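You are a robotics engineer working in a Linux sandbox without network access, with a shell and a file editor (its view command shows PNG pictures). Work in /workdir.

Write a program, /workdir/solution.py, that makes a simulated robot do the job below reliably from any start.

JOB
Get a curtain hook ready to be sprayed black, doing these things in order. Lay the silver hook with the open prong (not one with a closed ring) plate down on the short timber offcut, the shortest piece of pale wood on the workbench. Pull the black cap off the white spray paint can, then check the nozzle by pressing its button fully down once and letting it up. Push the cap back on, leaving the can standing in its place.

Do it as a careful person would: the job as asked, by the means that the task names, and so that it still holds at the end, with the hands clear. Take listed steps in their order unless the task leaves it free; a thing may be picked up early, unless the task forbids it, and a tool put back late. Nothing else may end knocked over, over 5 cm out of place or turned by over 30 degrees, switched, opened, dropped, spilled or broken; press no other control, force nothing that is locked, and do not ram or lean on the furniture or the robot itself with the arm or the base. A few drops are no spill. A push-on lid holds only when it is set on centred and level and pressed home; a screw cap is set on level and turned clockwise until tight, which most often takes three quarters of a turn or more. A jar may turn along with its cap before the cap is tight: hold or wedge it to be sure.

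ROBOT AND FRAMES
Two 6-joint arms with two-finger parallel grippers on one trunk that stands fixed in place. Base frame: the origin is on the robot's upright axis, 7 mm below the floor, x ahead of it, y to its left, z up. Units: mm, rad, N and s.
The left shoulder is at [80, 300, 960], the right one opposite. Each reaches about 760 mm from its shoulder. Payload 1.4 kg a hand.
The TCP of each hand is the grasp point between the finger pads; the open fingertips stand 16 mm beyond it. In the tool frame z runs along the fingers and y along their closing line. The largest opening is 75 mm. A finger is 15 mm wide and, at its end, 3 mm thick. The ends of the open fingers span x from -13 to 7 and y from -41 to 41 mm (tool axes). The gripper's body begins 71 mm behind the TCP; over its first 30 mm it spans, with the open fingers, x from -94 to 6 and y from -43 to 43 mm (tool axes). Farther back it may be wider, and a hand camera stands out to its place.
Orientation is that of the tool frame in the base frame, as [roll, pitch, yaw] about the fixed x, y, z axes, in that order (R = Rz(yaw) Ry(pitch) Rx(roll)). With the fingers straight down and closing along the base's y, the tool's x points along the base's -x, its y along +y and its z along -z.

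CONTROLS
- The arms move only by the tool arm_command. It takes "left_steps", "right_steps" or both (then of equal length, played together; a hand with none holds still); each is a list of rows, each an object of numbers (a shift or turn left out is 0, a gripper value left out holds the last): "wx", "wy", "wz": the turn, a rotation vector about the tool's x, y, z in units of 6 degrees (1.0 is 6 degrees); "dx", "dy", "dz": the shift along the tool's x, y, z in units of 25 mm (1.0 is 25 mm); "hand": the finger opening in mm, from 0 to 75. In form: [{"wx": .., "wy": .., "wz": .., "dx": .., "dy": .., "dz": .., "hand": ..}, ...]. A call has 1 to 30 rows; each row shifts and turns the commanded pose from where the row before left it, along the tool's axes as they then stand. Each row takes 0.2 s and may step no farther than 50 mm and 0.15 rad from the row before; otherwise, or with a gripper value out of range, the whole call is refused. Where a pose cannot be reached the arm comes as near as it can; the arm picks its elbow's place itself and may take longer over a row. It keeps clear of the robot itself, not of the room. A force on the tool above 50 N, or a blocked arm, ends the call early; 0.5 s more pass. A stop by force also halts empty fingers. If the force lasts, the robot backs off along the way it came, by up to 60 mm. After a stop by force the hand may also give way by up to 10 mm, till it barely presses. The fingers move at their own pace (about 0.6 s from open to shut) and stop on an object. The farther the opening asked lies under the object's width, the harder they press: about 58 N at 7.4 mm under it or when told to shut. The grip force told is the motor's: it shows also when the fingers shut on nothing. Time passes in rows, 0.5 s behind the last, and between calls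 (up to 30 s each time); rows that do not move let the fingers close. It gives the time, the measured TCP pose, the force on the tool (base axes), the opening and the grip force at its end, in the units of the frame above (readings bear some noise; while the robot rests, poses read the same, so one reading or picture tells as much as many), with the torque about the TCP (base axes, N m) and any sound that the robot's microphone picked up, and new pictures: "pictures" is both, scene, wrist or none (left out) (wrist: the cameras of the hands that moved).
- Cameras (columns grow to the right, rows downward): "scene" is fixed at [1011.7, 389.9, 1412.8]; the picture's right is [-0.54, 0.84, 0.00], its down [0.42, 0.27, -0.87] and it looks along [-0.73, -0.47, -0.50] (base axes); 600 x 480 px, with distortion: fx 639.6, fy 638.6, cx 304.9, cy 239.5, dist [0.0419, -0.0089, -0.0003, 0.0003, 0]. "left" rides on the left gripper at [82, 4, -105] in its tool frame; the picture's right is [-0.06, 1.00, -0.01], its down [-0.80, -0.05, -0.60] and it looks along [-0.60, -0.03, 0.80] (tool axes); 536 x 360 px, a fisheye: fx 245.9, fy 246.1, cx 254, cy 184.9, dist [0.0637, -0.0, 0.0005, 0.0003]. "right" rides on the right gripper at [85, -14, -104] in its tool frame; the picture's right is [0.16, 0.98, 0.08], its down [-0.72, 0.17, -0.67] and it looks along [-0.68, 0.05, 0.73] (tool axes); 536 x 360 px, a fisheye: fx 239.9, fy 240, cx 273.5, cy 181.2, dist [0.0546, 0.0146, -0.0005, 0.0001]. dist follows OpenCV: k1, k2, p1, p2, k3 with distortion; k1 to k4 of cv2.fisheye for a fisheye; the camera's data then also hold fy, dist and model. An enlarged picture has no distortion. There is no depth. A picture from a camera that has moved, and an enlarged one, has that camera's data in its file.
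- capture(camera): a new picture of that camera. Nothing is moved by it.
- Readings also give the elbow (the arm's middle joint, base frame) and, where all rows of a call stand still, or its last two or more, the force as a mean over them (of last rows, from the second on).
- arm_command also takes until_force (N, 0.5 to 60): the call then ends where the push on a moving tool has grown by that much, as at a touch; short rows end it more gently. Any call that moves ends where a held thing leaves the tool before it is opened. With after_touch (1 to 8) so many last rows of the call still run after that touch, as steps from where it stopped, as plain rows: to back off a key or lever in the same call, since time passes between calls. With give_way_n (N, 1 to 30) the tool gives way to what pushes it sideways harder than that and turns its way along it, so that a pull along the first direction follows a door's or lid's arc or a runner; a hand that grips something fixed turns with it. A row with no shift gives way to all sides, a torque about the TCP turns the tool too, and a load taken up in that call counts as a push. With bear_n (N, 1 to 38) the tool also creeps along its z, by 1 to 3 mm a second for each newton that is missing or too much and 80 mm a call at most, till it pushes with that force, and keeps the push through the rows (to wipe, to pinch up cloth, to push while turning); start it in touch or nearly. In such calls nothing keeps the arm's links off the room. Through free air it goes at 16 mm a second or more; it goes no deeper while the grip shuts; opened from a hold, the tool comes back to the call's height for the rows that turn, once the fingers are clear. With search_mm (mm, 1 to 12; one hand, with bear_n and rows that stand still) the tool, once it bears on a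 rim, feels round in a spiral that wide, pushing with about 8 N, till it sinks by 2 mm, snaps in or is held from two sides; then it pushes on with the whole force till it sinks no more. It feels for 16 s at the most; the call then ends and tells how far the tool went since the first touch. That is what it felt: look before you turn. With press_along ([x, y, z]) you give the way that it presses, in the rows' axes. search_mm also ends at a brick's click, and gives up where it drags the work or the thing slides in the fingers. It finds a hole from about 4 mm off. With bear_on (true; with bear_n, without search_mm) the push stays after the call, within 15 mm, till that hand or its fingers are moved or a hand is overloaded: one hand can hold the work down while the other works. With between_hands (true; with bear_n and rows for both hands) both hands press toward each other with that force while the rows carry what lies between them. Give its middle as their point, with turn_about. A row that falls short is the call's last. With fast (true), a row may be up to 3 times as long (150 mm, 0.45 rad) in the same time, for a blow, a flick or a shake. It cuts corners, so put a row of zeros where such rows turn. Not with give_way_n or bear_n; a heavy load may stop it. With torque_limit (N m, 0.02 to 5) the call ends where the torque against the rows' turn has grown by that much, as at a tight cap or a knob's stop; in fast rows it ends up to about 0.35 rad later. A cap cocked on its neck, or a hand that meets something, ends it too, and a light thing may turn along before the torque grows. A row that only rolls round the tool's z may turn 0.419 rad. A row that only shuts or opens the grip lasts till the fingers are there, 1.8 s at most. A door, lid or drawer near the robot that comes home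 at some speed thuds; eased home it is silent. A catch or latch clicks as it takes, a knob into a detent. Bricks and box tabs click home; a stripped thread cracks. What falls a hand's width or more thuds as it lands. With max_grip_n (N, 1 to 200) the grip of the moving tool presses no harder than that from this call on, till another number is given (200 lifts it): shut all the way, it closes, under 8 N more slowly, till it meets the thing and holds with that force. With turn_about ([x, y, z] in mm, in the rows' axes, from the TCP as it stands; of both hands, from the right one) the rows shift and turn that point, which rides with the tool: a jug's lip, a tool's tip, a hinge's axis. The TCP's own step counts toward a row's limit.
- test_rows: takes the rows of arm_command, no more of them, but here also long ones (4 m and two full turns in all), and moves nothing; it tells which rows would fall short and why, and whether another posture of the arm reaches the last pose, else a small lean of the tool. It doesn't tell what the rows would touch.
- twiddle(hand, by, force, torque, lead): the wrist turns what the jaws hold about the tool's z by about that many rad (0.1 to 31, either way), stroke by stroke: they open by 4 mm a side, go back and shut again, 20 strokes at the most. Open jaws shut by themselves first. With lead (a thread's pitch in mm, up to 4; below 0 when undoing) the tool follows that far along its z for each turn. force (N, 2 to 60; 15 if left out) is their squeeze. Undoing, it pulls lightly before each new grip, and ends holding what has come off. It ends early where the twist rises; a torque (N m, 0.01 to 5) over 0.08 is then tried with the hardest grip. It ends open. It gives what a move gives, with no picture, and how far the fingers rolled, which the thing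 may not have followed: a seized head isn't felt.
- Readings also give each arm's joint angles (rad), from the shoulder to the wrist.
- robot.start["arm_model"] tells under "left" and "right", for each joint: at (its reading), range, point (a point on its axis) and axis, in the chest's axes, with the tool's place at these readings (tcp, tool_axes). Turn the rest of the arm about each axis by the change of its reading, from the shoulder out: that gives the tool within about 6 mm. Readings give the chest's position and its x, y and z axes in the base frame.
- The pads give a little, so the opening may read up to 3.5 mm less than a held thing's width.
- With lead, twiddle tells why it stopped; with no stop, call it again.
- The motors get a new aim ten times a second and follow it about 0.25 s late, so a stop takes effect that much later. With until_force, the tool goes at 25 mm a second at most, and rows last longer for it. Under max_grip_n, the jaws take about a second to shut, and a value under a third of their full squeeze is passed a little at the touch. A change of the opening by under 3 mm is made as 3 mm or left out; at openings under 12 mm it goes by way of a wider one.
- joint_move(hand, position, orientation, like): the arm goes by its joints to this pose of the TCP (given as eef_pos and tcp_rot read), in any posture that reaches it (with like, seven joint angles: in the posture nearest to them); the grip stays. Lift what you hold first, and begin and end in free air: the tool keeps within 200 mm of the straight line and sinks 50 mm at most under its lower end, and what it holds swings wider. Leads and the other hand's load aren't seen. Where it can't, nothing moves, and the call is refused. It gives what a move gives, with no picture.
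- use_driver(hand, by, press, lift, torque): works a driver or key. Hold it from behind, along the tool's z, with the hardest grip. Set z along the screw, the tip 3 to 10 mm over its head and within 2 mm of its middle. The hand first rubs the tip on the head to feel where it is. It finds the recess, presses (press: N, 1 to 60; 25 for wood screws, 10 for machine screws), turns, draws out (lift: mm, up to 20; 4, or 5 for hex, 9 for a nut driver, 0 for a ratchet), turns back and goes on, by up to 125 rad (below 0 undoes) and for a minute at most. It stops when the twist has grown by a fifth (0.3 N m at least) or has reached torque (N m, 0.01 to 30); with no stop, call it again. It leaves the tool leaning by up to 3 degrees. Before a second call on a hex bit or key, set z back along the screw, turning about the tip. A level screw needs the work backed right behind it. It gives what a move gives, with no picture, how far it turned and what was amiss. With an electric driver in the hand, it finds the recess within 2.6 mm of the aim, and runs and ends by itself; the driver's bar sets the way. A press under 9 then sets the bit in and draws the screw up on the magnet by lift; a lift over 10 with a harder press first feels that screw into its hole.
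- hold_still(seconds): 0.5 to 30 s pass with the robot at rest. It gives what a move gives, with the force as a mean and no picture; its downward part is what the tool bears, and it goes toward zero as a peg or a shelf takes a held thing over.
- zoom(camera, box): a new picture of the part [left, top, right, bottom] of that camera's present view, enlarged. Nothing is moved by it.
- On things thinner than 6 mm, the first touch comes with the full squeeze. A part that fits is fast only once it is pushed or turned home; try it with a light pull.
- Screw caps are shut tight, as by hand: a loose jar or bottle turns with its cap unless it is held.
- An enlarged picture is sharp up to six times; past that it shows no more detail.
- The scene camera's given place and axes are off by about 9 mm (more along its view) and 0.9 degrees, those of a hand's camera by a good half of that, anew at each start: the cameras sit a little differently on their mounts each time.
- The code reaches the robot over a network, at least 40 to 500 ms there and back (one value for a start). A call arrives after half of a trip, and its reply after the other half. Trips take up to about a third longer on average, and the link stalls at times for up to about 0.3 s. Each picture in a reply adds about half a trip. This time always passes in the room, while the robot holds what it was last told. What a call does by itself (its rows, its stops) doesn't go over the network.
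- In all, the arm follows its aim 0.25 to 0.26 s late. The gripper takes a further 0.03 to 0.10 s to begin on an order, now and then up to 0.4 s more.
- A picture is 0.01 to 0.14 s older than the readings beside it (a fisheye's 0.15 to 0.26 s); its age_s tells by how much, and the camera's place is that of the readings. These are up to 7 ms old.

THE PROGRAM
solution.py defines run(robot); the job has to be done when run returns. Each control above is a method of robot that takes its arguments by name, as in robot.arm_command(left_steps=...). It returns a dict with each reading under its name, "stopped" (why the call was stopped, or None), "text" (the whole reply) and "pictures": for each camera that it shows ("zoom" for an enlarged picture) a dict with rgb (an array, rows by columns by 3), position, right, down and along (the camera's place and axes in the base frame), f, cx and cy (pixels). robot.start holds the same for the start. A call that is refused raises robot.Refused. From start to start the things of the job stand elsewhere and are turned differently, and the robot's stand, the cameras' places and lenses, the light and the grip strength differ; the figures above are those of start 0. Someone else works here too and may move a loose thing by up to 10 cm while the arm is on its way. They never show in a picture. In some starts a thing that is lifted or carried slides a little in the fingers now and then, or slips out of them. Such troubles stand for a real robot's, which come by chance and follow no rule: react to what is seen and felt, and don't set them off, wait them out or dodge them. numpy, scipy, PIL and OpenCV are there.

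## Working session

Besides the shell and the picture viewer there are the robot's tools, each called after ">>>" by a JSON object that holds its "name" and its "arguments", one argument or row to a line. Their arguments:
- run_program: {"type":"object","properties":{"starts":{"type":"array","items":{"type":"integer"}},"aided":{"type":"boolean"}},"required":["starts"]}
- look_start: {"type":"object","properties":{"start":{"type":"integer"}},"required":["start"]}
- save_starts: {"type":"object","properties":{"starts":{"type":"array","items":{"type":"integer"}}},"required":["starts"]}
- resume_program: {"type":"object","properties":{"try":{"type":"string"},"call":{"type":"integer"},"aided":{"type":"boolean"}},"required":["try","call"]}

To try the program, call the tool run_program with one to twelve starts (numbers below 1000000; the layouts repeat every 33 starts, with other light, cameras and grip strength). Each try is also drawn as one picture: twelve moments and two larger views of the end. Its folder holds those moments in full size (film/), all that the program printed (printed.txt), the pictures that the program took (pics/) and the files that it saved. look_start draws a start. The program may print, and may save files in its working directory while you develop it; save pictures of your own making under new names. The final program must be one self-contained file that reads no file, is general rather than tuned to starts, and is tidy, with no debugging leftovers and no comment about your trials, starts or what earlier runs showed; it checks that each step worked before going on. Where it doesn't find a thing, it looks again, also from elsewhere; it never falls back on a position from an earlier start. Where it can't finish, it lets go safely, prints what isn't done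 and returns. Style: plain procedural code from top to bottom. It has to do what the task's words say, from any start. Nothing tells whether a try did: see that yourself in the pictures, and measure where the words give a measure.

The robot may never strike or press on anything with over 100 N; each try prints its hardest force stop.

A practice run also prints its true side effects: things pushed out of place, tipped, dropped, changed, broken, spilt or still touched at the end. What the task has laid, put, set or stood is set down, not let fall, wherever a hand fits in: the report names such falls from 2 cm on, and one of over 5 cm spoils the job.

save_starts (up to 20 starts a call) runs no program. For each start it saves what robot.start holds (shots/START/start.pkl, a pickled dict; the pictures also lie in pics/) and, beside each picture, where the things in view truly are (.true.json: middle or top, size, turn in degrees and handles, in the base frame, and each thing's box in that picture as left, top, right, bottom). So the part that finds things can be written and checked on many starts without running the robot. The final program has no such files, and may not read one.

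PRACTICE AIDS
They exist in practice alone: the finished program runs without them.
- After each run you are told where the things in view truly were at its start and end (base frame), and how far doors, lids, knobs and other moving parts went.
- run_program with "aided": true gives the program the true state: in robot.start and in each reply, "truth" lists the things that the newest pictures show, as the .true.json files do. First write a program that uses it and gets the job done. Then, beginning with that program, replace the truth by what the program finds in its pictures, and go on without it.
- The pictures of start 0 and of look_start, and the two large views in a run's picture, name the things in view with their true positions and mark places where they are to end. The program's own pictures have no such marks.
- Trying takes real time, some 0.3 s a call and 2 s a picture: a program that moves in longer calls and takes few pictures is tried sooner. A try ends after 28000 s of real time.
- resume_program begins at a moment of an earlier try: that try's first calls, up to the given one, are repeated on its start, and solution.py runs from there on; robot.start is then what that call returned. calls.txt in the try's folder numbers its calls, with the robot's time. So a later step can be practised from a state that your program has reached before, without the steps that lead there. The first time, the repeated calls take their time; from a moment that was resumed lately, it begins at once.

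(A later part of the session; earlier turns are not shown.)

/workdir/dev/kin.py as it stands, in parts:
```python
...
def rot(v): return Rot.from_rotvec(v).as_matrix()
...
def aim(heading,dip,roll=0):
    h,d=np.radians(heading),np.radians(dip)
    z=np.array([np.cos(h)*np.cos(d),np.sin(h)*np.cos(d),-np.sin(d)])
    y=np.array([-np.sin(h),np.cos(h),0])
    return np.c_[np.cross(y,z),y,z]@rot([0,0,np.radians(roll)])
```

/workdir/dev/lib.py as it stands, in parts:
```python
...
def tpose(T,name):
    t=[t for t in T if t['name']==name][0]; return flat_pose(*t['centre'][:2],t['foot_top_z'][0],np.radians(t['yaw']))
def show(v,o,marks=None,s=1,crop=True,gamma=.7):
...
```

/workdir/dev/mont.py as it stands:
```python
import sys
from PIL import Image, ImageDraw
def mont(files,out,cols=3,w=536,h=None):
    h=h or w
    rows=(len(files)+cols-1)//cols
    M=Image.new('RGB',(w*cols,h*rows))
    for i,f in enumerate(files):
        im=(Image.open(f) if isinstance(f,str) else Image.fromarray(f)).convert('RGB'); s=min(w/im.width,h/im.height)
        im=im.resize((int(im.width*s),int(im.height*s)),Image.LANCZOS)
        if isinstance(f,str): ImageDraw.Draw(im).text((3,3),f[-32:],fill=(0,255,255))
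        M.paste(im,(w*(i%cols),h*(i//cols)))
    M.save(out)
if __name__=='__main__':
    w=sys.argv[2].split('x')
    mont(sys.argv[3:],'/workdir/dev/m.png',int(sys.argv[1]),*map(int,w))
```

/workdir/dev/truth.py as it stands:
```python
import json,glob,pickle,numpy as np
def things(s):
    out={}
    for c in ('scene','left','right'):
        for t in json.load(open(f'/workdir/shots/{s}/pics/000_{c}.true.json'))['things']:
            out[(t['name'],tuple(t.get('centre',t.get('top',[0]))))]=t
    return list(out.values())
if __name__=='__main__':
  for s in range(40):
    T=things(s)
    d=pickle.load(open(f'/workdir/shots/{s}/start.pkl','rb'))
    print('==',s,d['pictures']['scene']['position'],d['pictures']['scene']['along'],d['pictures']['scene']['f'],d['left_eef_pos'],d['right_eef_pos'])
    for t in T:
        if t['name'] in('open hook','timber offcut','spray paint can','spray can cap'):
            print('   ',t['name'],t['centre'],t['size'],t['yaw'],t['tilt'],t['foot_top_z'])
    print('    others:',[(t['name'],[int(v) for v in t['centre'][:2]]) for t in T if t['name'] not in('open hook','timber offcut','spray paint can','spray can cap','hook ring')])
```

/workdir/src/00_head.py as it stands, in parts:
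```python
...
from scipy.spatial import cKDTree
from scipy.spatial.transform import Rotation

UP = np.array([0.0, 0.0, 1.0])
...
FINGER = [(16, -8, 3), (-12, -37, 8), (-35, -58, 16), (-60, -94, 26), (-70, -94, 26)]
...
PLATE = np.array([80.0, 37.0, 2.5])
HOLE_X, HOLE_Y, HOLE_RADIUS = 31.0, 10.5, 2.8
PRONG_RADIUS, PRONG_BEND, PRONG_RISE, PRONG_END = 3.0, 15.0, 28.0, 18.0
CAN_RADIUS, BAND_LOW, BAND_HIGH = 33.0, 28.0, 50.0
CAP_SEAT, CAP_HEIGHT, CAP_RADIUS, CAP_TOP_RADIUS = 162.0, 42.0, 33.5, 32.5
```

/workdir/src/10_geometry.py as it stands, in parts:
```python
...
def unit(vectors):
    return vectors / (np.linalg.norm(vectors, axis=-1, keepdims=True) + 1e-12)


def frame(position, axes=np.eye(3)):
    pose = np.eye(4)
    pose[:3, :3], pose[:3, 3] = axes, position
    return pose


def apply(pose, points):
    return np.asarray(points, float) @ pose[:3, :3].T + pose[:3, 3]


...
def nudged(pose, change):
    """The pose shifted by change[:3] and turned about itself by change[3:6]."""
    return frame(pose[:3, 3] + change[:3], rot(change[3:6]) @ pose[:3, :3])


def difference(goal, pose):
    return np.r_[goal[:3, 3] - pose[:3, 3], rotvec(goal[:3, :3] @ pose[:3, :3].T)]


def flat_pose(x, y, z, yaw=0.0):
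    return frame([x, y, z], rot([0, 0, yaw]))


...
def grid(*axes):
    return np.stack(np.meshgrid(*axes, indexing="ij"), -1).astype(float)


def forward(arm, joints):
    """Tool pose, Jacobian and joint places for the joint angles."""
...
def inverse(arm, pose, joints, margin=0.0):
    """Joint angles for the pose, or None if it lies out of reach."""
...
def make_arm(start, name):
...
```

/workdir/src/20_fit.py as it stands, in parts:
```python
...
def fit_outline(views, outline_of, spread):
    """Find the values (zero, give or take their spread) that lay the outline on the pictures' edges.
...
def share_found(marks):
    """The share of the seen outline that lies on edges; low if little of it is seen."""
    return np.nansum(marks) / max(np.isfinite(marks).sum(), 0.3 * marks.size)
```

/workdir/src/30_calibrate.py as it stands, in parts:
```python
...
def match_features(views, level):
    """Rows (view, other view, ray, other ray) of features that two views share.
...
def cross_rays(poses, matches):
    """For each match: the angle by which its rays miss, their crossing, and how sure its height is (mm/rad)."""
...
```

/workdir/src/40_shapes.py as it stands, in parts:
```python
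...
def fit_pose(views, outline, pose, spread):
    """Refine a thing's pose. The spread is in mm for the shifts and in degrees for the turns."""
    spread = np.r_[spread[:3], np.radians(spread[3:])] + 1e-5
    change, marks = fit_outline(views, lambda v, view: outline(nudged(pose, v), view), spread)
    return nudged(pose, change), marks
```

View /workdir/start0/pics/000_scene.png

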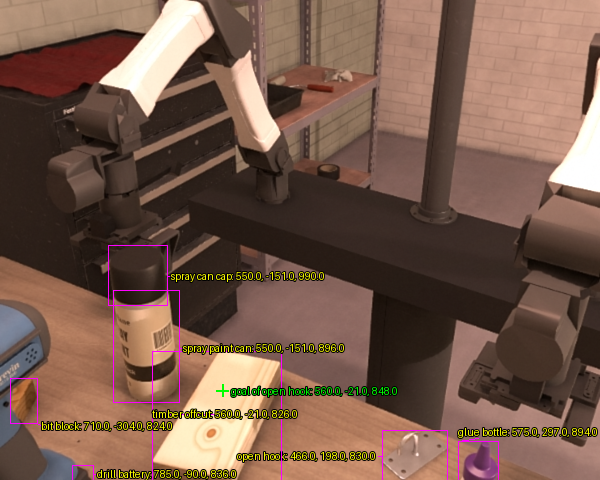

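```bash
cd /workdir && ls runs/007_start0 runs/007_start0/pics | head -60; ls runs/006_start4/pics | tail -30; python3 - <<'E'
import sys;sys.path.insert(0,'dev')
from truth import things
for t in things(0): print(t)
E
```

```text
runs/007_start0:
calls.txt
film
film.png
log.pkl
pics
printed.txt
solution.py

runs/007_start0/pics:
000_left.json
000_left.png
000_right.json
000_right.png
000_scene.json
000_scene.png
006_left.json
006_left.png
007_zoom.json
007_zoom.png
008_left.json
008_left.png
010_left.json
010_left.png
011_zoom.json
011_zoom.png
012_left.json
012_left.png
014_zoom.json
014_zoom.png
015_zoom.json
015_zoom.png
016_zoom.json
016_zoom.png
017_right.json
017_right.png
018_zoom.json
018_zoom.png
019_right.json
019_right.png
021_right.json
021_right.png
022_zoom.json
022_zoom.png
023_right.json
023_right.png
025_zoom.json
025_zoom.png
026_scene.json
026_scene.png
030_zoom.json
030_zoom.png
032_left.json
032_left.png
034_zoom.json
034_zoom.png
035_zoom.json
035_zoom.png
036_zoom.json
036_zoom.png
041_zoom.json
041_zoom.png
051_zoom.json
051_zoom.png
061_right.json
061_right.png
062_zoom.json
062_zoom.png
063_right.json
063_right.png
065_zoom.json
065_zoom.png
066_zoom.json
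066_zoom.png
067_zoom.json
067_zoom.png
068_zoom.json
068_zoom.png
069_zoom.json
069_zoom.png
{'name': 'open hook', 'centre': [466.0, 198.0, 830.0], 'size': [80.0, 37.0, 46.0], 'yaw': -19.0, 'tilt': 0, 'foot_top_z': [807.0, 853.0], 'box': [513, 218, 556, 265]}
{'name': 'timber offcut', 'centre': [560.0, -21.0, 826.0], 'size': [200.0, 89.0, 38.0], 'yaw': -163.0, 'tilt': 0, 'foot_top_z': [807.0, 845.0], 'box': [399, 210, 493, 300]}
{'name': 'spray paint can', 'centre': [550.0, -151.0, 896.0], 'size': [66.0, 66.0, 179.0], 'yaw': 59.0, 'tilt': 0, 'foot_top_z': [807.0, 986.0], 'box': [345, 290, 424, 367]}
{'name': 'glue bottle', 'centre': [575.0, 297.0, 894.0], 'size': [66.0, 42.0, 175.0], 'yaw': 168.0, 'tilt': 0, 'foot_top_z': [807.0, 982.0], 'box': [480, 248, 567, 369]}
{'name': 'spray can cap', 'centre': [550.0, -151.0, 990.0], 'size': [69.0, 67.0, 42.0], 'yaw': 59.0, 'tilt': 0, 'foot_top_z': [969.0, 1011.0], 'box': [339, 348, 433, 419]}
{'name': 'pilot bit', 'centre': [710.0, -304.0, 864.0], 'size': [7.0, 6.0, 95.0], 'yaw': -58.0, 'tilt': 0, 'foot_top_z': [817.0, 912.0]}
{'name': 'bit block', 'centre': [710.0, -304.0, 824.0], 'size': [130.0, 60.0, 34.0], 'yaw': -58.0, 'tilt': 0, 'foot_top_z': [807.0, 841.0], 'box': [223, 261, 278, 295]}
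{'name': 'long driver bit', 'centre': [731.0, -338.0, 854.0], 'size': [7.0, 6.0, 75.0], 'yaw': -58.0, 'tilt': 0, 'foot_top_z': [817.0, 892.0]}
{'name': 'ring hook', 'centre': [733.0, 194.0, 817.0], 'size': [80.0, 37.0, 21.0], 'yaw': -22.0, 'tilt': 0, 'foot_top_z': [807.0, 827.0], 'box': [426, 288, 460, 307]}
{'name': 'hook ring', 'centre': [742.0, 214.0, 812.0], 'handles': [[750.0, 235.0, 810.0]], 'moves': 'turns', 'axis': [0.93, -0.37, 0.0], 'pivot': [733.0, 194.0, 815.0], 'now': -7.0, 'shut_open': [-7.0, 187.0], 'box': [437, 294, 456, 304]}
{'name': 'ring hook', 'centre': [724.0, 90.0, 817.0], 'size': [80.0, 37.0, 21.0], 'yaw': -80.0, 'tilt': 0, 'foot_top_z': [807.0, 827.0], 'box': [412, 295, 427, 303]}
{'name': 'hook ring', 'centre': [746.0, 93.0, 812.0], 'handles': [[768.0, 97.0, 810.0]], 'moves': 'turns', 'axis': [0.17, -0.98, 0.0], 'pivot': [724.0, 90.0, 815.0], 'now': -7.0, 'shut_open': [-7.0, 187.0], 'box': [401, 295, 421, 304]}
{'name': 'two-by-four', 'centre': [726.0, 562.0, 826.0], 'size': [600.0, 89.0, 38.0], 'yaw': -87.0, 'tilt': 0, 'foot_top_z': [807.0, 845.0], 'box': [439, 263, 565, 339]}
{'name': 'drill battery', 'centre': [785.0, -90.0, 836.0], 'size': [74.0, 60.0, 118.0], 'yaw': -82.0, 'tilt': 90, 'foot_top_z': [807.0, 866.0]}
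```

```bash
cd /workdir && python3 dev/mont.py 3 536x360 runs/007_start0/pics/{006,008,010,012}_left.png runs/007_start0/pics/{017,019,021,023}_right.png runs/006_start4/pics/063_right.png && cp dev/m.png dev/m0.png && python3 dev/mont.py 4 400 runs/007_start0/pics/{014,015,016,025}_zoom.png runs/006_start4/pics/{062,065,066,067}_zoom.png
```

```text
(no output)
```

View /workdir/dev/m0.png

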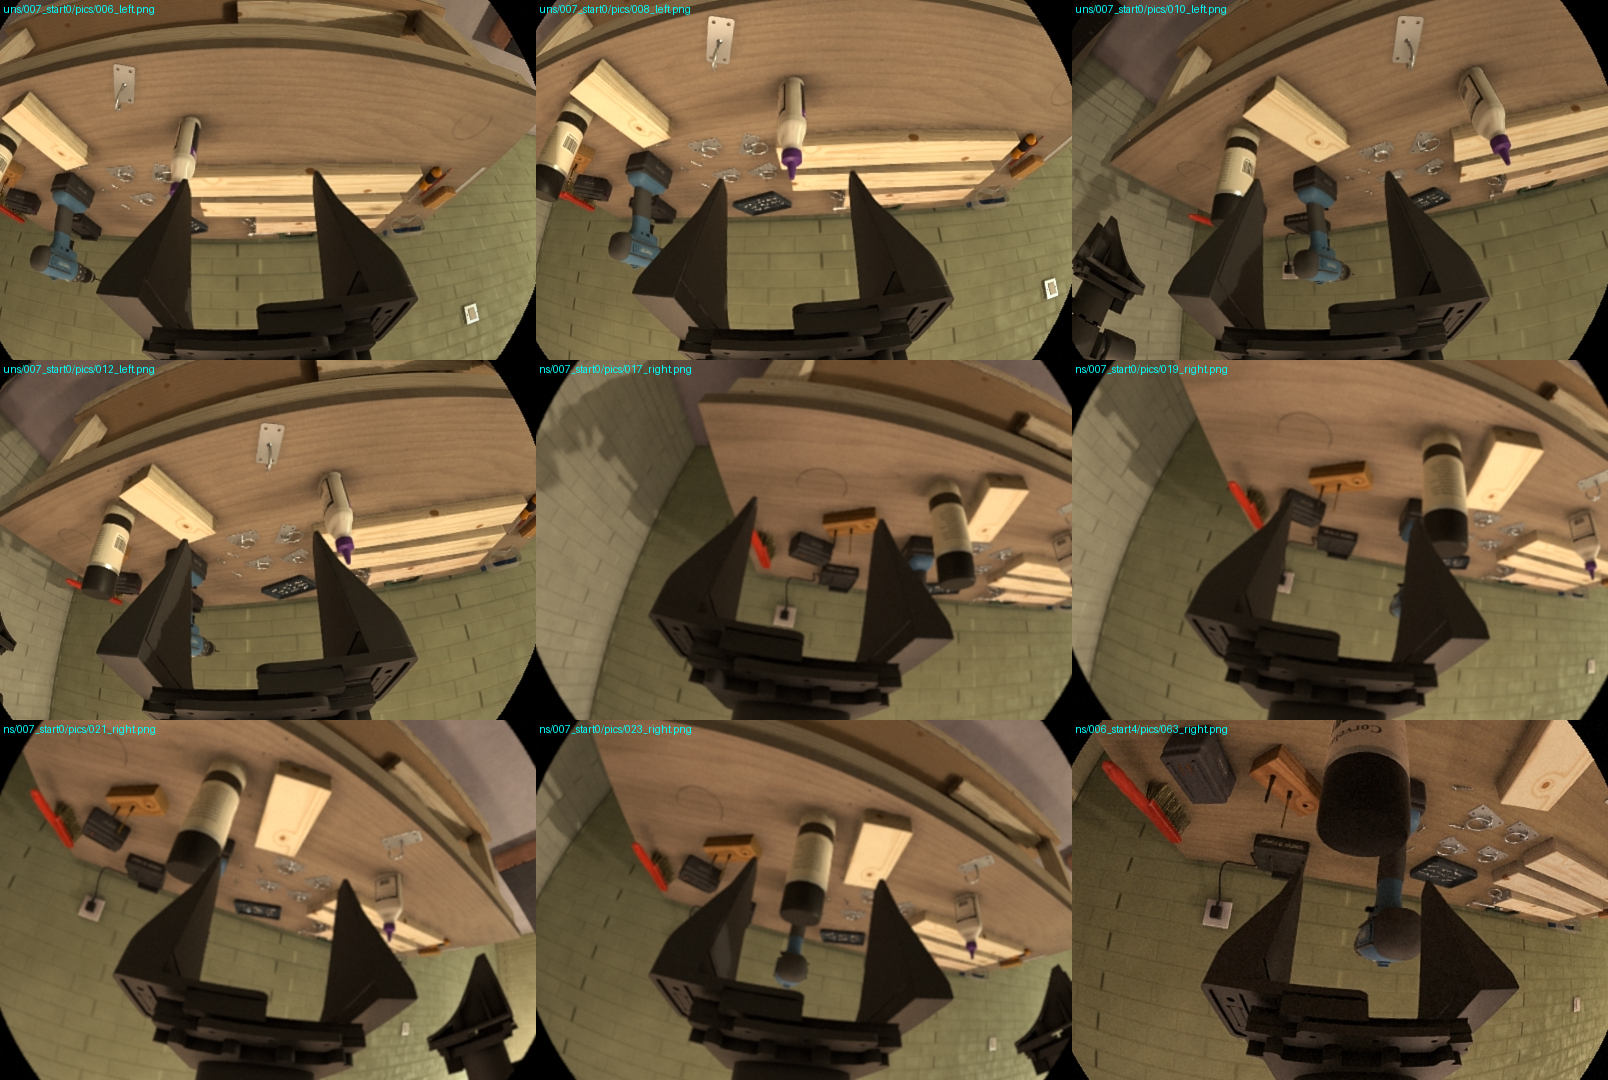

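View /workdir/dev/m.png

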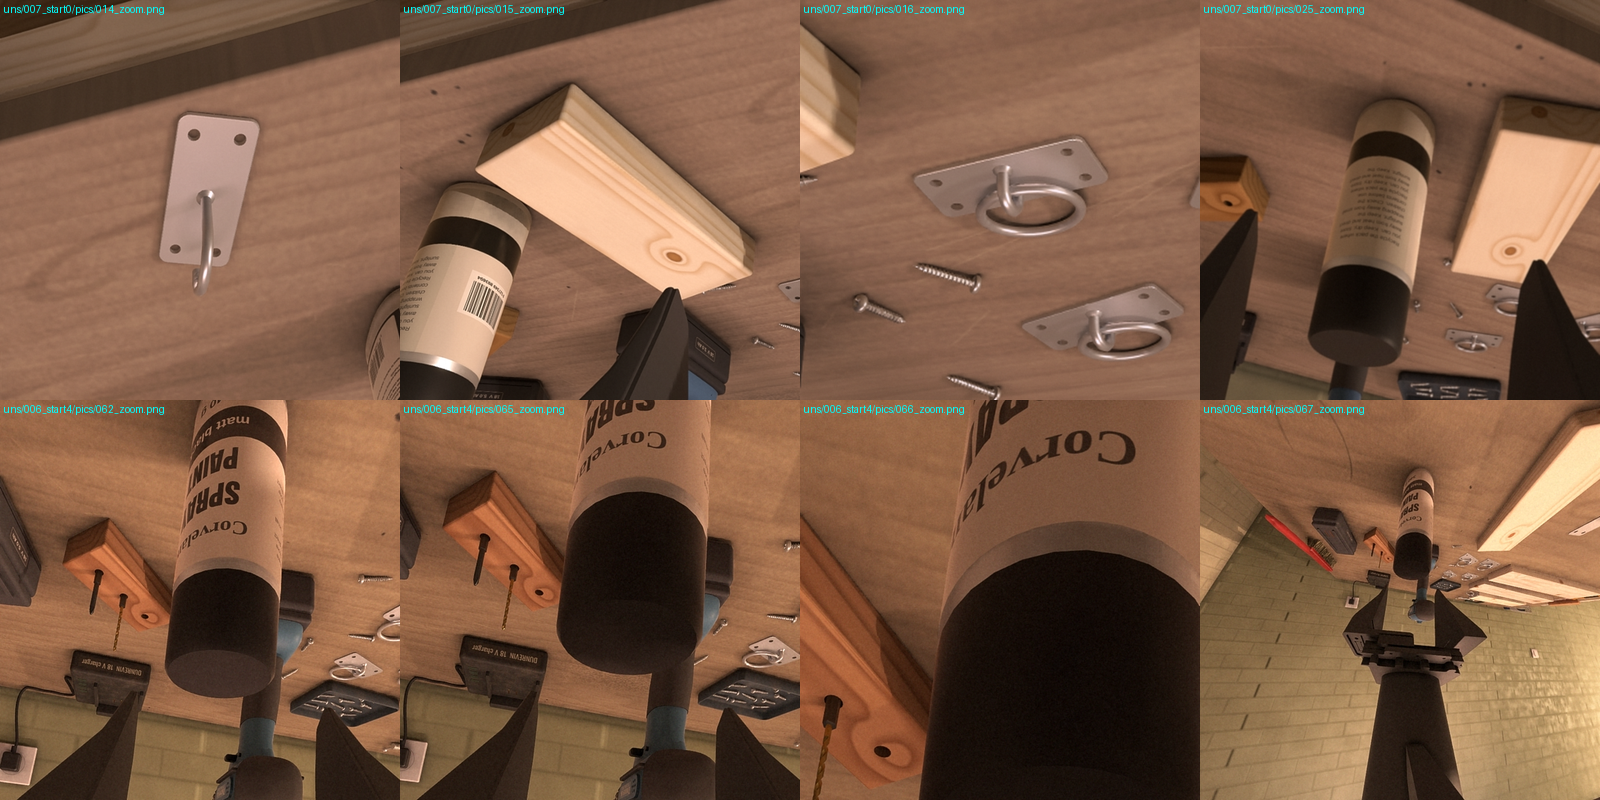

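```bash
cd /workdir && python3 - <<'E'
import re
s=open('src/00_head.py').read()
s=s.replace("HOLE_X, HOLE_Y, HOLE_RADIUS = 31.0, 10.5, 2.8","HOLE_X, HOLE_Y, HOLE_RADIUS = 31.0, 10.5, 2.7")
s=s.replace("3.0, 15.0, 28.0, 18.0","2.75, 15.0, 28.0, 18.0").replace("33.0, 28.0, 50.0","33.0, 36.0, 60.0")
open('src/00_head.py','w').write(s)
E
cat > dev/t6.py <<'E'
from lib import *
import lib
C=pickle.load(open('cal.pkl','rb'))
ims=[]
name,out,keys,sp=('spray paint can',capped_can_outline,['BAND_LOW','BAND_HIGH','CAP_SEAT','CAP_RADIUS','CAP_TOP_RADIUS','CAP_HEIGHT','CAN_RADIUS'],[2,2,2,.5,.5,1,.5])
for k,(A,V,Z,S,T,z) in C.items():
    P0=tpose(T,name);P=P0.copy();P[2,3]=z
    zs=[v for v in Z if v.what==name]
    P,m=fit_pose(zs,out,P,[10,10,1,.3,.3,0])
    base=[getattr(lib,a) for a in keys]
    def f(x,view):
        for a,b,d in zip(keys,base,x[6:]): setattr(lib,a,b+d)
        return out(nudged(P,x),view)
    x,m=fit_outline(zs+V,f,[2,2,.1,.003,.003,.0001]+sp)
    ims.append(show(zs[0],f(x,zs[0]),m[0]))
    for a,b in zip(keys,base): setattr(lib,a,b)
    d=difference(nudged(P,x),P0)
    print(k,name,d[:3],'dz',round(nudged(P,x)[2,3]-z,1),np.degrees(d[3:]),np.array(base)+x[6:],round(share_found(m),2))
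mont(ims,'m.png',6,300)
a=A['left'];print(a.limits,a.zero);print(forward(a,a.zero))
E
cd dev && python3 t6.py
```

```text
0 spray paint can [ 8.07 -4.42 -2.56] dz -1.1 [-0.08 -0.15 -0.  ] [ 38.2   61.83 159.17  32.6   31.72  44.04  33.23] 0.84
1 spray paint can [ 8.73 -4.69 -0.97] dz 0.6 [-0.11 -0.01 -0.  ] [ 36.67  60.31 157.6   32.63  31.76  43.7   33.08] 0.8
12 spray paint can [ 1.88  1.82 -1.87] dz -0.0 [ 0.07 -0.03  0.  ] [ 37.18  61.45 158.78  32.87  32.04  44.11  33.3 ] 0.86
2 spray paint can [-5.6  -5.56 -3.13] dz -0.7 [-0.16 -0.06  0.  ] [ 37.96  61.94 159.19  32.58  31.64  44.32  33.25] 0.82
7 spray paint can [-6.55 -2.47  0.38] dz -3.5 [-0.17 -0.25 -0.  ] [ 39.26  63.51 160.03  32.72  31.89  44.23  33.06] 0.84
8 spray paint can [0.15 3.95 3.45] dz -0.4 [-0.1   0.11  0.  ] [ 36.98  60.43 156.37  32.25  31.36  44.16  33.  ] 0.87
[[-2.58  3.02]
 [-1.54  2.06]
 [ 0.03  3.05]
 [-1.54  1.54]
 [ 0.03  3.11]
 [-2.06  2.06]] [ 0.01  0.47  1.63  1.05  1.58 -0.01]
(array([[ -1.  ,   0.01,   0.  , 397.  ],
       [  0.01,   1.  ,   0.01, 299.6 ],
       [ -0.  ,   0.01,  -1.  , 885.2 ],
       [  0.  ,   0.  ,   0.  ,   1.  ]]), array([[  -0.4 ,  -74.8 , -310.7 , -240.4 ,    0.85,   -0.49],
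       [-337.  ,    0.38,    1.58,    1.23,  166.29,  -43.98],
       [  -0.  , -317.  , -198.6 ,   43.61,    1.28,   -0.27],
       [   0.  ,    0.01,    0.01,    0.01,    1.  ,   -0.  ],
       [   0.  ,    1.  ,    1.  ,    1.  ,   -0.01,   -0.01],
       [  -1.  ,    0.  ,    0.  ,    0.  ,    0.  ,    1.  ]]), array([[  60. ,  300. ,  919.1],
       [  80. ,  299.9,  960. ],
       [ 198.4,  299.3, 1195.9],
       [ 440.6,  298.1, 1125.6],
       [ 480.2,  297.9, 1051.6],
       [ 440.8,  298.3, 1016.3]]))
```

View /workdir/dev/m.png

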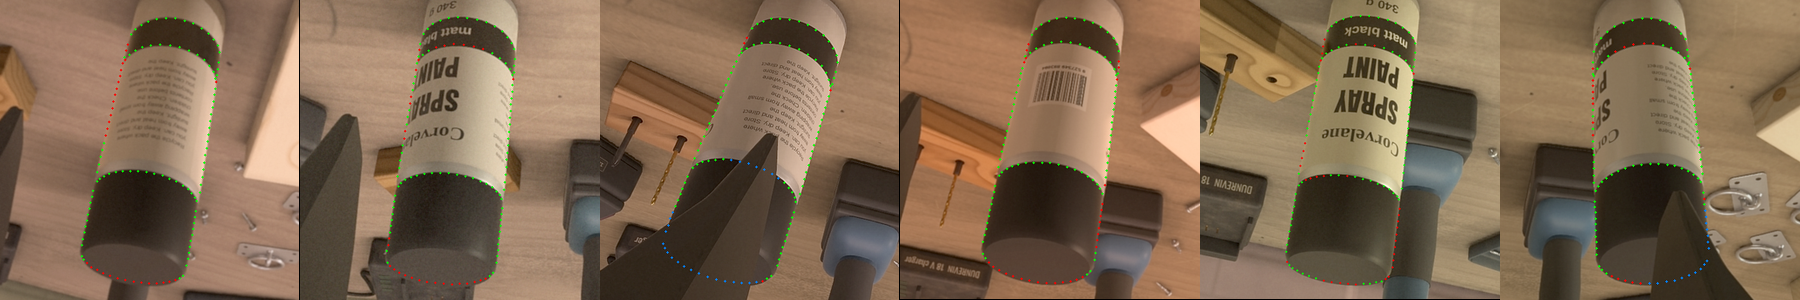

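```bash
cd /workdir && python3 - <<'E'
s=open('src/00_head.py').read()
s=s.replace("33.0, 36.0, 60.0","33.1, 38.0, 62.0").replace("162.0, 42.0, 33.5, 32.5","159.5, 44.0, 32.7, 31.8")
open('src/00_head.py','w').write(s)
E
cat > src/60_clear.py <<'E'


# ---------------------------------------------------------------- keeping clear
# Bodies are sets of balls: rows of x, y, z and radius.

def balls(points, radius):
    points = np.reshape(points, (-1, 3))
    return np.c_[points, np.broadcast_to(radius, len(points))]


def hand_balls(gap):
    parts = [balls(grid(np.linspace(-80, -8, 5), np.linspace(-33, 33, 5), [-81]), 12),
             balls(grid([-44], [0], [-105, -125, -145]), 31)]
    heights, lows, thicks = np.array(FINGER)[::-1].T
    for z in (14, 7, 0, -8, -17, -27, -38, -50, -60):
        low, radius = np.interp(z, heights, lows), np.interp(z, heights, thicks) / 2
        xs = np.linspace(low + radius, 6 - radius, int(-low / 16) + 2)
        parts.append(balls(grid(xs, [-gap / 2 - radius, gap / 2 + radius], [z]), radius))
    return np.vstack(parts)


def arm_balls(arm, joints, hand):
    """The hand's balls, its camera, the wrist and the forearm in the base frame."""
    pose, jacobian, places = forward(arm, joints)
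    camera = apply(arm.mount, [0, 0, -11])
    local = np.r_[hand, balls(camera, 17), balls(np.linspace([0, 0, -110], camera, 5), 7)]
    return np.r_[balls(apply(pose, local[:, :3]), local[:, 3]), balls(places[4] + 10 * jacobian[3:, 4], 36),
                 balls(np.linspace(places[3], places[2], 6), 45)]


def gap_between(a, b):
    return (cdist(a[:, :3], b[:, :3]) - a[:, 3:] - b[:, 3]).min()


def reach(arm, pose, margin=0.1):
    """True joint angles for a pose with the elbow up, or None."""
    swing = -np.arctan2(pose[1, 3] - arm.points[0, 1], pose[0, 3] - arm.points[0, 0])
    return inverse(arm, pose, np.array([swing, 0.6, 1.5, 0.5, 1.57, 0.0]), margin)
E
sed -i 's/^from scipy.spatial.transform/from scipy.spatial.distance import cdist\nfrom scipy.spatial.transform/' src/00_head.py
cat >> dev/lib.py <<'E'
from truth import things
def truth_cloud(T,skip=()):
    P=[]
    for t in T:
        if t['name'] in skip or 'size' not in t: continue
        sx,sy,sz=t['size'];z0,z1=t['foot_top_z']
        if t.get('tilt',0)>45: sy=sz if abs(z1-z0-sy)<abs(z1-z0-sx) else sy
        if t['name']=='glue bottle':
            P.append(apply(flat_pose(*t['centre'][:2],0,0),grid([-8,8],[-8,8],np.linspace(z1-45,z1,5)).reshape(-1,3)));z1-=50
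        g=grid(np.linspace(-sx/2,sx/2,int(sx/8)+2),np.linspace(-sy/2,sy/2,int(sy/8)+2),np.linspace(z0,z1,int((z1-z0)/10)+2)).reshape(-1,3)
        P.append(apply(flat_pose(*t['centre'][:2],0,np.radians(t['yaw'])),g))
    return np.vstack(P)
def start_of(s): return pickle.load(open(f'/workdir/shots/{s}/start.pkl','rb'))
E
cat > dev/t7.py <<'E'
from lib import *
import time
for s in range(33):
    T=things(s);st=start_of(s);L,R=make_arm(st,'left'),make_arm(st,'right')
    try: can=tpose(T,'spray paint can')
    except: print(s,'no can');continue
    z=can[2,3];t0=time.time()
    tree=cKDTree(truth_cloud(T,('spray paint can','spray can cap','open hook')))
    H=hand_balls(75)
    def cands(arm,hs,ds,zs,back):
        out=[]
        for h in hs:
            for d in ds:
                for zz in zs:
                    A=aim(h,d);P=frame(can[:3,3]+UP*zz-back*unit(A[:,2]*[1,1,0]),A)
                    q=reach(arm,P,.15)
                    if q is None or q[2]<.45: continue
                    B=arm_balls(arm,q,H)
                    c=min((tree.query(B[:,:3])[0]-B[:,3]).min(),(B[:,2]-B[:,3]).min()-z)
                    out.append((h,d,zz,c,B,q))
        return out
    CL=cands(L,range(-120,31,10),(5,12),(95,110,125),3)
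    CR=cands(R,range(-60,121,10),(30,45,60,75,88),(186,),0)
    best=[]
    for l in CL:
        for r in CR:
            if min(l[3],r[3])<5: continue
            g=gap_between(l[4],r[4])
            best.append((min(g,l[3],r[3]),g,l,r))
    best.sort(key=lambda b:-b[0])
    m,g,l,r=best[0]
    print(s,can[:2,3],'min %.0f hands %.0f'%(m,g),l[:3],'%.0f'%l[3],r[:3],'%.0f'%r[3],l[5],r[5],sum(b[0]>12 for b in best),'%.1fs'%(time.time()-t0))
E
cd dev && python3 t7.py
```

```text
0 [ 550. -151.] min 15 hands 15 (0, 5, 110) 15 (20, 60, 186) 137 [ 0.95  1.07  1.15 -0.5   2.51  0.12] [ 0.29  0.67  0.91  1.03  1.54 -0.05] 5 0.7s
1 [ 593. -194.] min 17 hands 17 (-60, 5, 110) 18 (30, 60, 186) 137 [ 0.66  1.17  1.02 -0.53  1.19 -0.04] [ 0.17  0.92  0.52  1.2   1.4  -0.31] 14 0.7s
2 [ 534. -165.] min 13 hands 15 (-40, 5, 110) 13 (40, 60, 186) 151 [ 0.8   0.88  1.57 -0.8   1.67  0.01] [ 0.24  0.6   1.05  1.02  1.35 -0.41] 25 0.7s
3 [493. -97.] min 17 hands 17 (-10, 5, 110) 18 (80, 60, 186) 153 [ 0.94  0.78  1.82 -0.91  2.33  0.08] [ 0.36  0.68  0.93  1.24  1.13 -0.97] 8 0.6s
4 [ 525. -185.] min 17 hands 17 (-100, 5, 110) 17 (80, 30, 186) 144 [ 0.58  1.25  0.77 -0.23  0.41 -0.2 ] [-0.01  0.61  1.16  1.09  0.55 -1.25] 72 0.7s
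5 [ 543. -188.] min 17 hands 17 (-40, 5, 110) 22 (50, 60, 186) 53 [ 0.82  0.94  1.42 -0.7   1.69  0.01] [ 0.17  0.68  0.88  1.17  1.24 -0.63] 23 0.7s
6 [470. -58.] min 17 hands 17 (-100, 5, 110) 19 (80, 30, 186) 150 [ 0.42  0.81  1.66 -0.55  0.26 -0.34] [ 0.3   0.36  1.64  0.47  0.69 -0.77] 97 0.7s
7 [ 650. -119.] min 12 hands 12 (-70, 5, 110) 20 (60, 30, 186) 106 [ 0.46  1.3   0.71 -0.31  0.81 -0.08] [ 0.14  0.93  0.69  0.7   0.82 -0.57] 0 0.7s
8 [484. -78.] min 13 hands 14 (-40, 5, 110) 13 (-20, 60, 186) 139 [ 0.74  0.65  2.1  -1.08  1.61  0.  ] [0.56 0.63 1.01 1.16 1.98 0.83] 53 0.7s
9 [560. -69.] min 16 hands 17 (-100, 5, 110) 16 (80, 30, 186) 74 [ 0.37  1.13  0.98 -0.11  0.22 -0.41] [ 0.23  0.74  1.01  0.8   0.65 -0.87] 14 0.7s
10 [ 431. -124.] min 16 hands 18 (10, 12, 95) 16 (0, 75, 186) 170 [ 1.12  0.86  1.44 -0.06  2.8   0.64] [0.44 0.48 1.2  1.22 1.68 0.43] 223 0.7s
11 [491. -81.] min 17 hands 17 (-20, 5, 110) 19 (70, 60, 186) 150 [ 0.87  0.67  1.98 -0.98  2.09  0.05] [ 0.4   0.64  0.96  1.17  1.2  -0.75] 8 0.6s
12 [ 556. -262.] min 11 hands 11 (-50, 5, 125) 24 (40, 60, 186) 103 [ 0.84  1.21  0.86 -0.41  1.54 -0.  ] [ 0.02  0.67  0.92  1.12  1.25 -0.61] 0 0.7s
13 [ 477. -168.] min 18 hands 18 (10, 12, 95) 18 (0, 75, 186) 170 [1.08 1.1  0.96 0.11 2.77 0.57] [0.31 0.62 0.97 1.31 1.65 0.3 ] 156 0.7s
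14 [ 533. -161.] min 16 hands 17 (-30, 5, 110) 16 (60, 60, 186) 42 [ 0.85  0.9   1.55 -0.79  1.9   0.03] [ 0.22  0.69  0.9   1.18  1.19 -0.76] 66 0.7s
15 [484. -88.] min 17 hands 17 (-40, 5, 110) 19 (50, 60, 186) 149 [ 0.76  0.63  2.06 -1.03  1.63  0.01] [ 0.42  0.51  1.17  0.98  1.35 -0.4 ] 19 0.7s
16 [ 426. -225.] min 16 hands 16 (-20, 5, 110) 16 (-30, 75, 186) 120 [ 1.15  0.95  1.48 -0.73  2.37  0.09] [0.2  0.33 1.43 1.18 1.74 0.71] 160 0.7s
17 [ 454. -130.] min 18 hands 18 (20, 12, 95) 19 (30, 75, 186) 143 [1.1  1.12 0.87 0.63 2.9  1.03] [ 0.41  0.56  1.09  1.23  1.54 -0.11] 47 0.6s
18 [ 441. -105.] min 13 hands 18 (-20, 12, 95) 13 (-10, 75, 186) 158 [ 0.98  0.61  1.98 -0.77  2.19  0.15] [0.47 0.59 1.   1.35 1.73 0.63] 102 0.7s
19 [513. -97.] min 16 hands 17 (-40, 5, 110) 16 (50, 60, 186) 87 [ 0.73  0.71  1.92 -0.98  1.6   0.  ] [ 0.38  0.62  1.01  1.03  1.33 -0.44] 15 0.7s
20 [ 413. -103.] min 11 hands 15 (-50, 5, 110) 11 (-30, 60, 186) 98 [ 0.84  0.55  2.25 -1.14  1.54 -0.  ] [0.61 0.36 1.38 1.16 2.04 1.08] 0 0.6s
21 [ 489. -118.] min 19 hands 21 (20, 5, 110) 19 (20, 75, 186) 170 [ 1.05  1.05  1.16 -0.17  2.95  0.46] [0.4  0.78 0.73 1.37 1.58 0.05] 117 0.7s
22 [ 460. -170.] min 18 hands 19 (10, 5, 110) 18 (10, 75, 186) 117 [ 1.13  1.05  1.15 -0.32  2.86  0.3 ] [0.31 0.53 1.11 1.25 1.61 0.14] 107 0.7s
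23 [ 444. -123.] min 12 hands 13 (-30, 12, 95) 12 (-10, 75, 186) 135 [ 0.95  0.63  1.97 -0.8   1.98  0.09] [0.43 0.55 1.06 1.31 1.72 0.59] 15 0.7s
24 [461. -46.] min 17 hands 17 (-80, 5, 110) 22 (100, 30, 186) 148 [ 0.46  0.63  2.03 -0.95  0.64 -0.12] [ 0.31  0.62  1.15  1.14  0.54 -1.31] 105 0.7s
25 [ 416. -127.] min 16 hands 18 (10, 12, 95) 16 (0, 75, 186) 135 [1.15 0.85 1.44 0.   2.82 0.7 ] [0.45 0.42 1.29 1.2  1.68 0.44] 108 0.7s
26 [ 547. -135.] min 15 hands 17 (-90, 5, 110) 15 (0, 60, 186) 126 [ 0.51  1.08  1.14 -0.48  0.51 -0.16] [0.36 0.7  0.88 1.06 1.75 0.31] 25 0.6s
27 [ 532. -215.] min 13 hands 15 (-50, 5, 110) 13 (-30, 60, 186) 106 [ 0.82  1.01  1.34 -0.69  1.51 -0.01] [0.24 0.6  1.06 1.09 1.93 0.7 ] 57 0.7s
28 [486. -69.] min 11 hands 12 (-20, 5, 110) 11 (10, 60, 186) 139 [ 0.86  0.66  2.04 -1.03  2.08  0.05] [0.53 0.54 1.16 0.95 1.75 0.31] 0 0.6s
29 [ 504. -106.] min 15 hands 17 (-80, 5, 110) 15 (10, 60, 186) 135 [ 0.53  0.82  1.68 -0.79  0.71 -0.1 ] [0.44 0.53 1.15 0.95 1.7  0.23] 56 0.7s
30 [ 520. -147.] min 14 hands 14 (-100, 12, 95) 15 (80, 30, 186) 144 [ 0.54  1.14  0.91  0.05  0.42 -0.5 ] [ 0.07  0.55  1.3   0.89  0.57 -1.1 ] 93 0.7s
31 [ 531. -137.] min 17 hands 17 (-50, 5, 110) 19 (40, 60, 186) 97 [ 0.71  0.8   1.69 -0.83  1.4  -0.01] [ 0.3   0.63  0.97  1.06  1.37 -0.35] 20 0.7s
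32 [ 434. -107.] min 18 hands 18 (20, 12, 95) 18 (30, 75, 186) 148 [1.11 0.98 1.14 0.55 2.91 1.09] [ 0.48  0.52  1.16  1.2   1.56 -0.05] 104 0.6s
```

```bash
cd /workdir/dev && cat > t8.py <<'E'
from lib import *
C=pickle.load(open('cal.pkl','rb'))
for k,(A,V,Z,S,T,z) in C.items():
  L=pickle.load(open(f'../runs/007_start{k}/log.pkl','rb'))
  prev={};D=[]
  for r in L[1:]:
      if 'cmd' not in r: continue
      h,p,R,q,qm=r['cmd']
      if h in r['pictures']:
          a=A[h];p0,R0=prev[h];P1=frame(p,R);P0=frame(p0,R0)
          q1=reach(a,P1,0);q0=reach(a,nudged(P1,.25*difference(P0,P1)),0);D.append(np.clip((q1-q0)/.01,-1,1))
      prev[h]=(p,R)
  D=np.array(D)
  matches=match_features(V,z);P=np.array([v.pose for v in V]);miss,pts,doubt=cross_rays(P,matches)
  ok=(abs(miss)<1.2/245);matches=matches[ok];on=((abs(pts[:,2]-z)<5)&(doubt/245<14)&(pts[:,0]<1000))[ok]
  spread=np.r_[np.tile(JOINT_OFFSET_SPREAD,2),np.full(48,np.radians(.06)),np.full(12,np.radians(.5)),np.full(6,.002),30]
  def poses(x):
      x=x*spread;o=x[:60].reshape(-1,6);B=x[60:72].reshape(2,6);m=x[72:78].reshape(2,3)
      return np.array([forward(v.arm,v.joints+o[v.arm.index]+pl-B[v.arm.index]*d)[0]@frame([0,0,0],rot(m[v.arm.index]))@v.arm.mount for v,pl,d in zip(V,o[2:],D)])
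  def err(x):
      miss,pts,doubt=cross_rays(poses(x),matches);off=np.r_[miss,((pts[:,2]-z-x[-1]*30)/doubt)[on]]*245
      return np.r_[np.sign(off)*np.sqrt(np.log1p((off/s)**2)),x]
  x=np.zeros(len(spread))
  for s in(4,1,.5): r=least_squares(err,x,max_nfev=15);x=r.x
  print(k,np.degrees((x*spread)[60:72]),'rest rms %.2f'%np.sqrt((x[12:60]**2).mean()))
print(np.degrees((np.sqrt(np.diag(np.linalg.inv(r.jac.T@r.jac)))*spread)[60:72]))
E
python3 t8.py
```

```text
0 [ 0.05  0.06  0.15 -0.01  0.03 -0.02  0.1   0.06  0.1  -0.07 -0.01  0.05] rest rms 0.69
1 [ 0.04  0.05  0.13 -0.03  0.   -0.03  0.09  0.02  0.09  0.01  0.01  0.05] rest rms 0.46
12 [ 0.08  0.04  0.08 -0.01 -0.05 -0.    0.12  0.09  0.08  0.01  0.03  0.05] rest rms 0.87
2 [ 0.11  0.07  0.12  0.    0.11  0.01  0.09  0.04  0.06 -0.03  0.    0.02] rest rms 0.60
7 [ 0.18  0.02  0.06  0.07  0.06 -0.    0.06  0.03  0.05  0.04  0.03  0.02] rest rms 0.55
8 [ 0.15  0.06  0.13  0.01  0.07  0.03  0.11  0.13  0.13 -0.01 -0.03 -0.  ] rest rms 0.68
[0.05 0.05 0.06 0.05 0.04 0.05 0.04 0.05 0.06 0.04 0.04 0.04]
```

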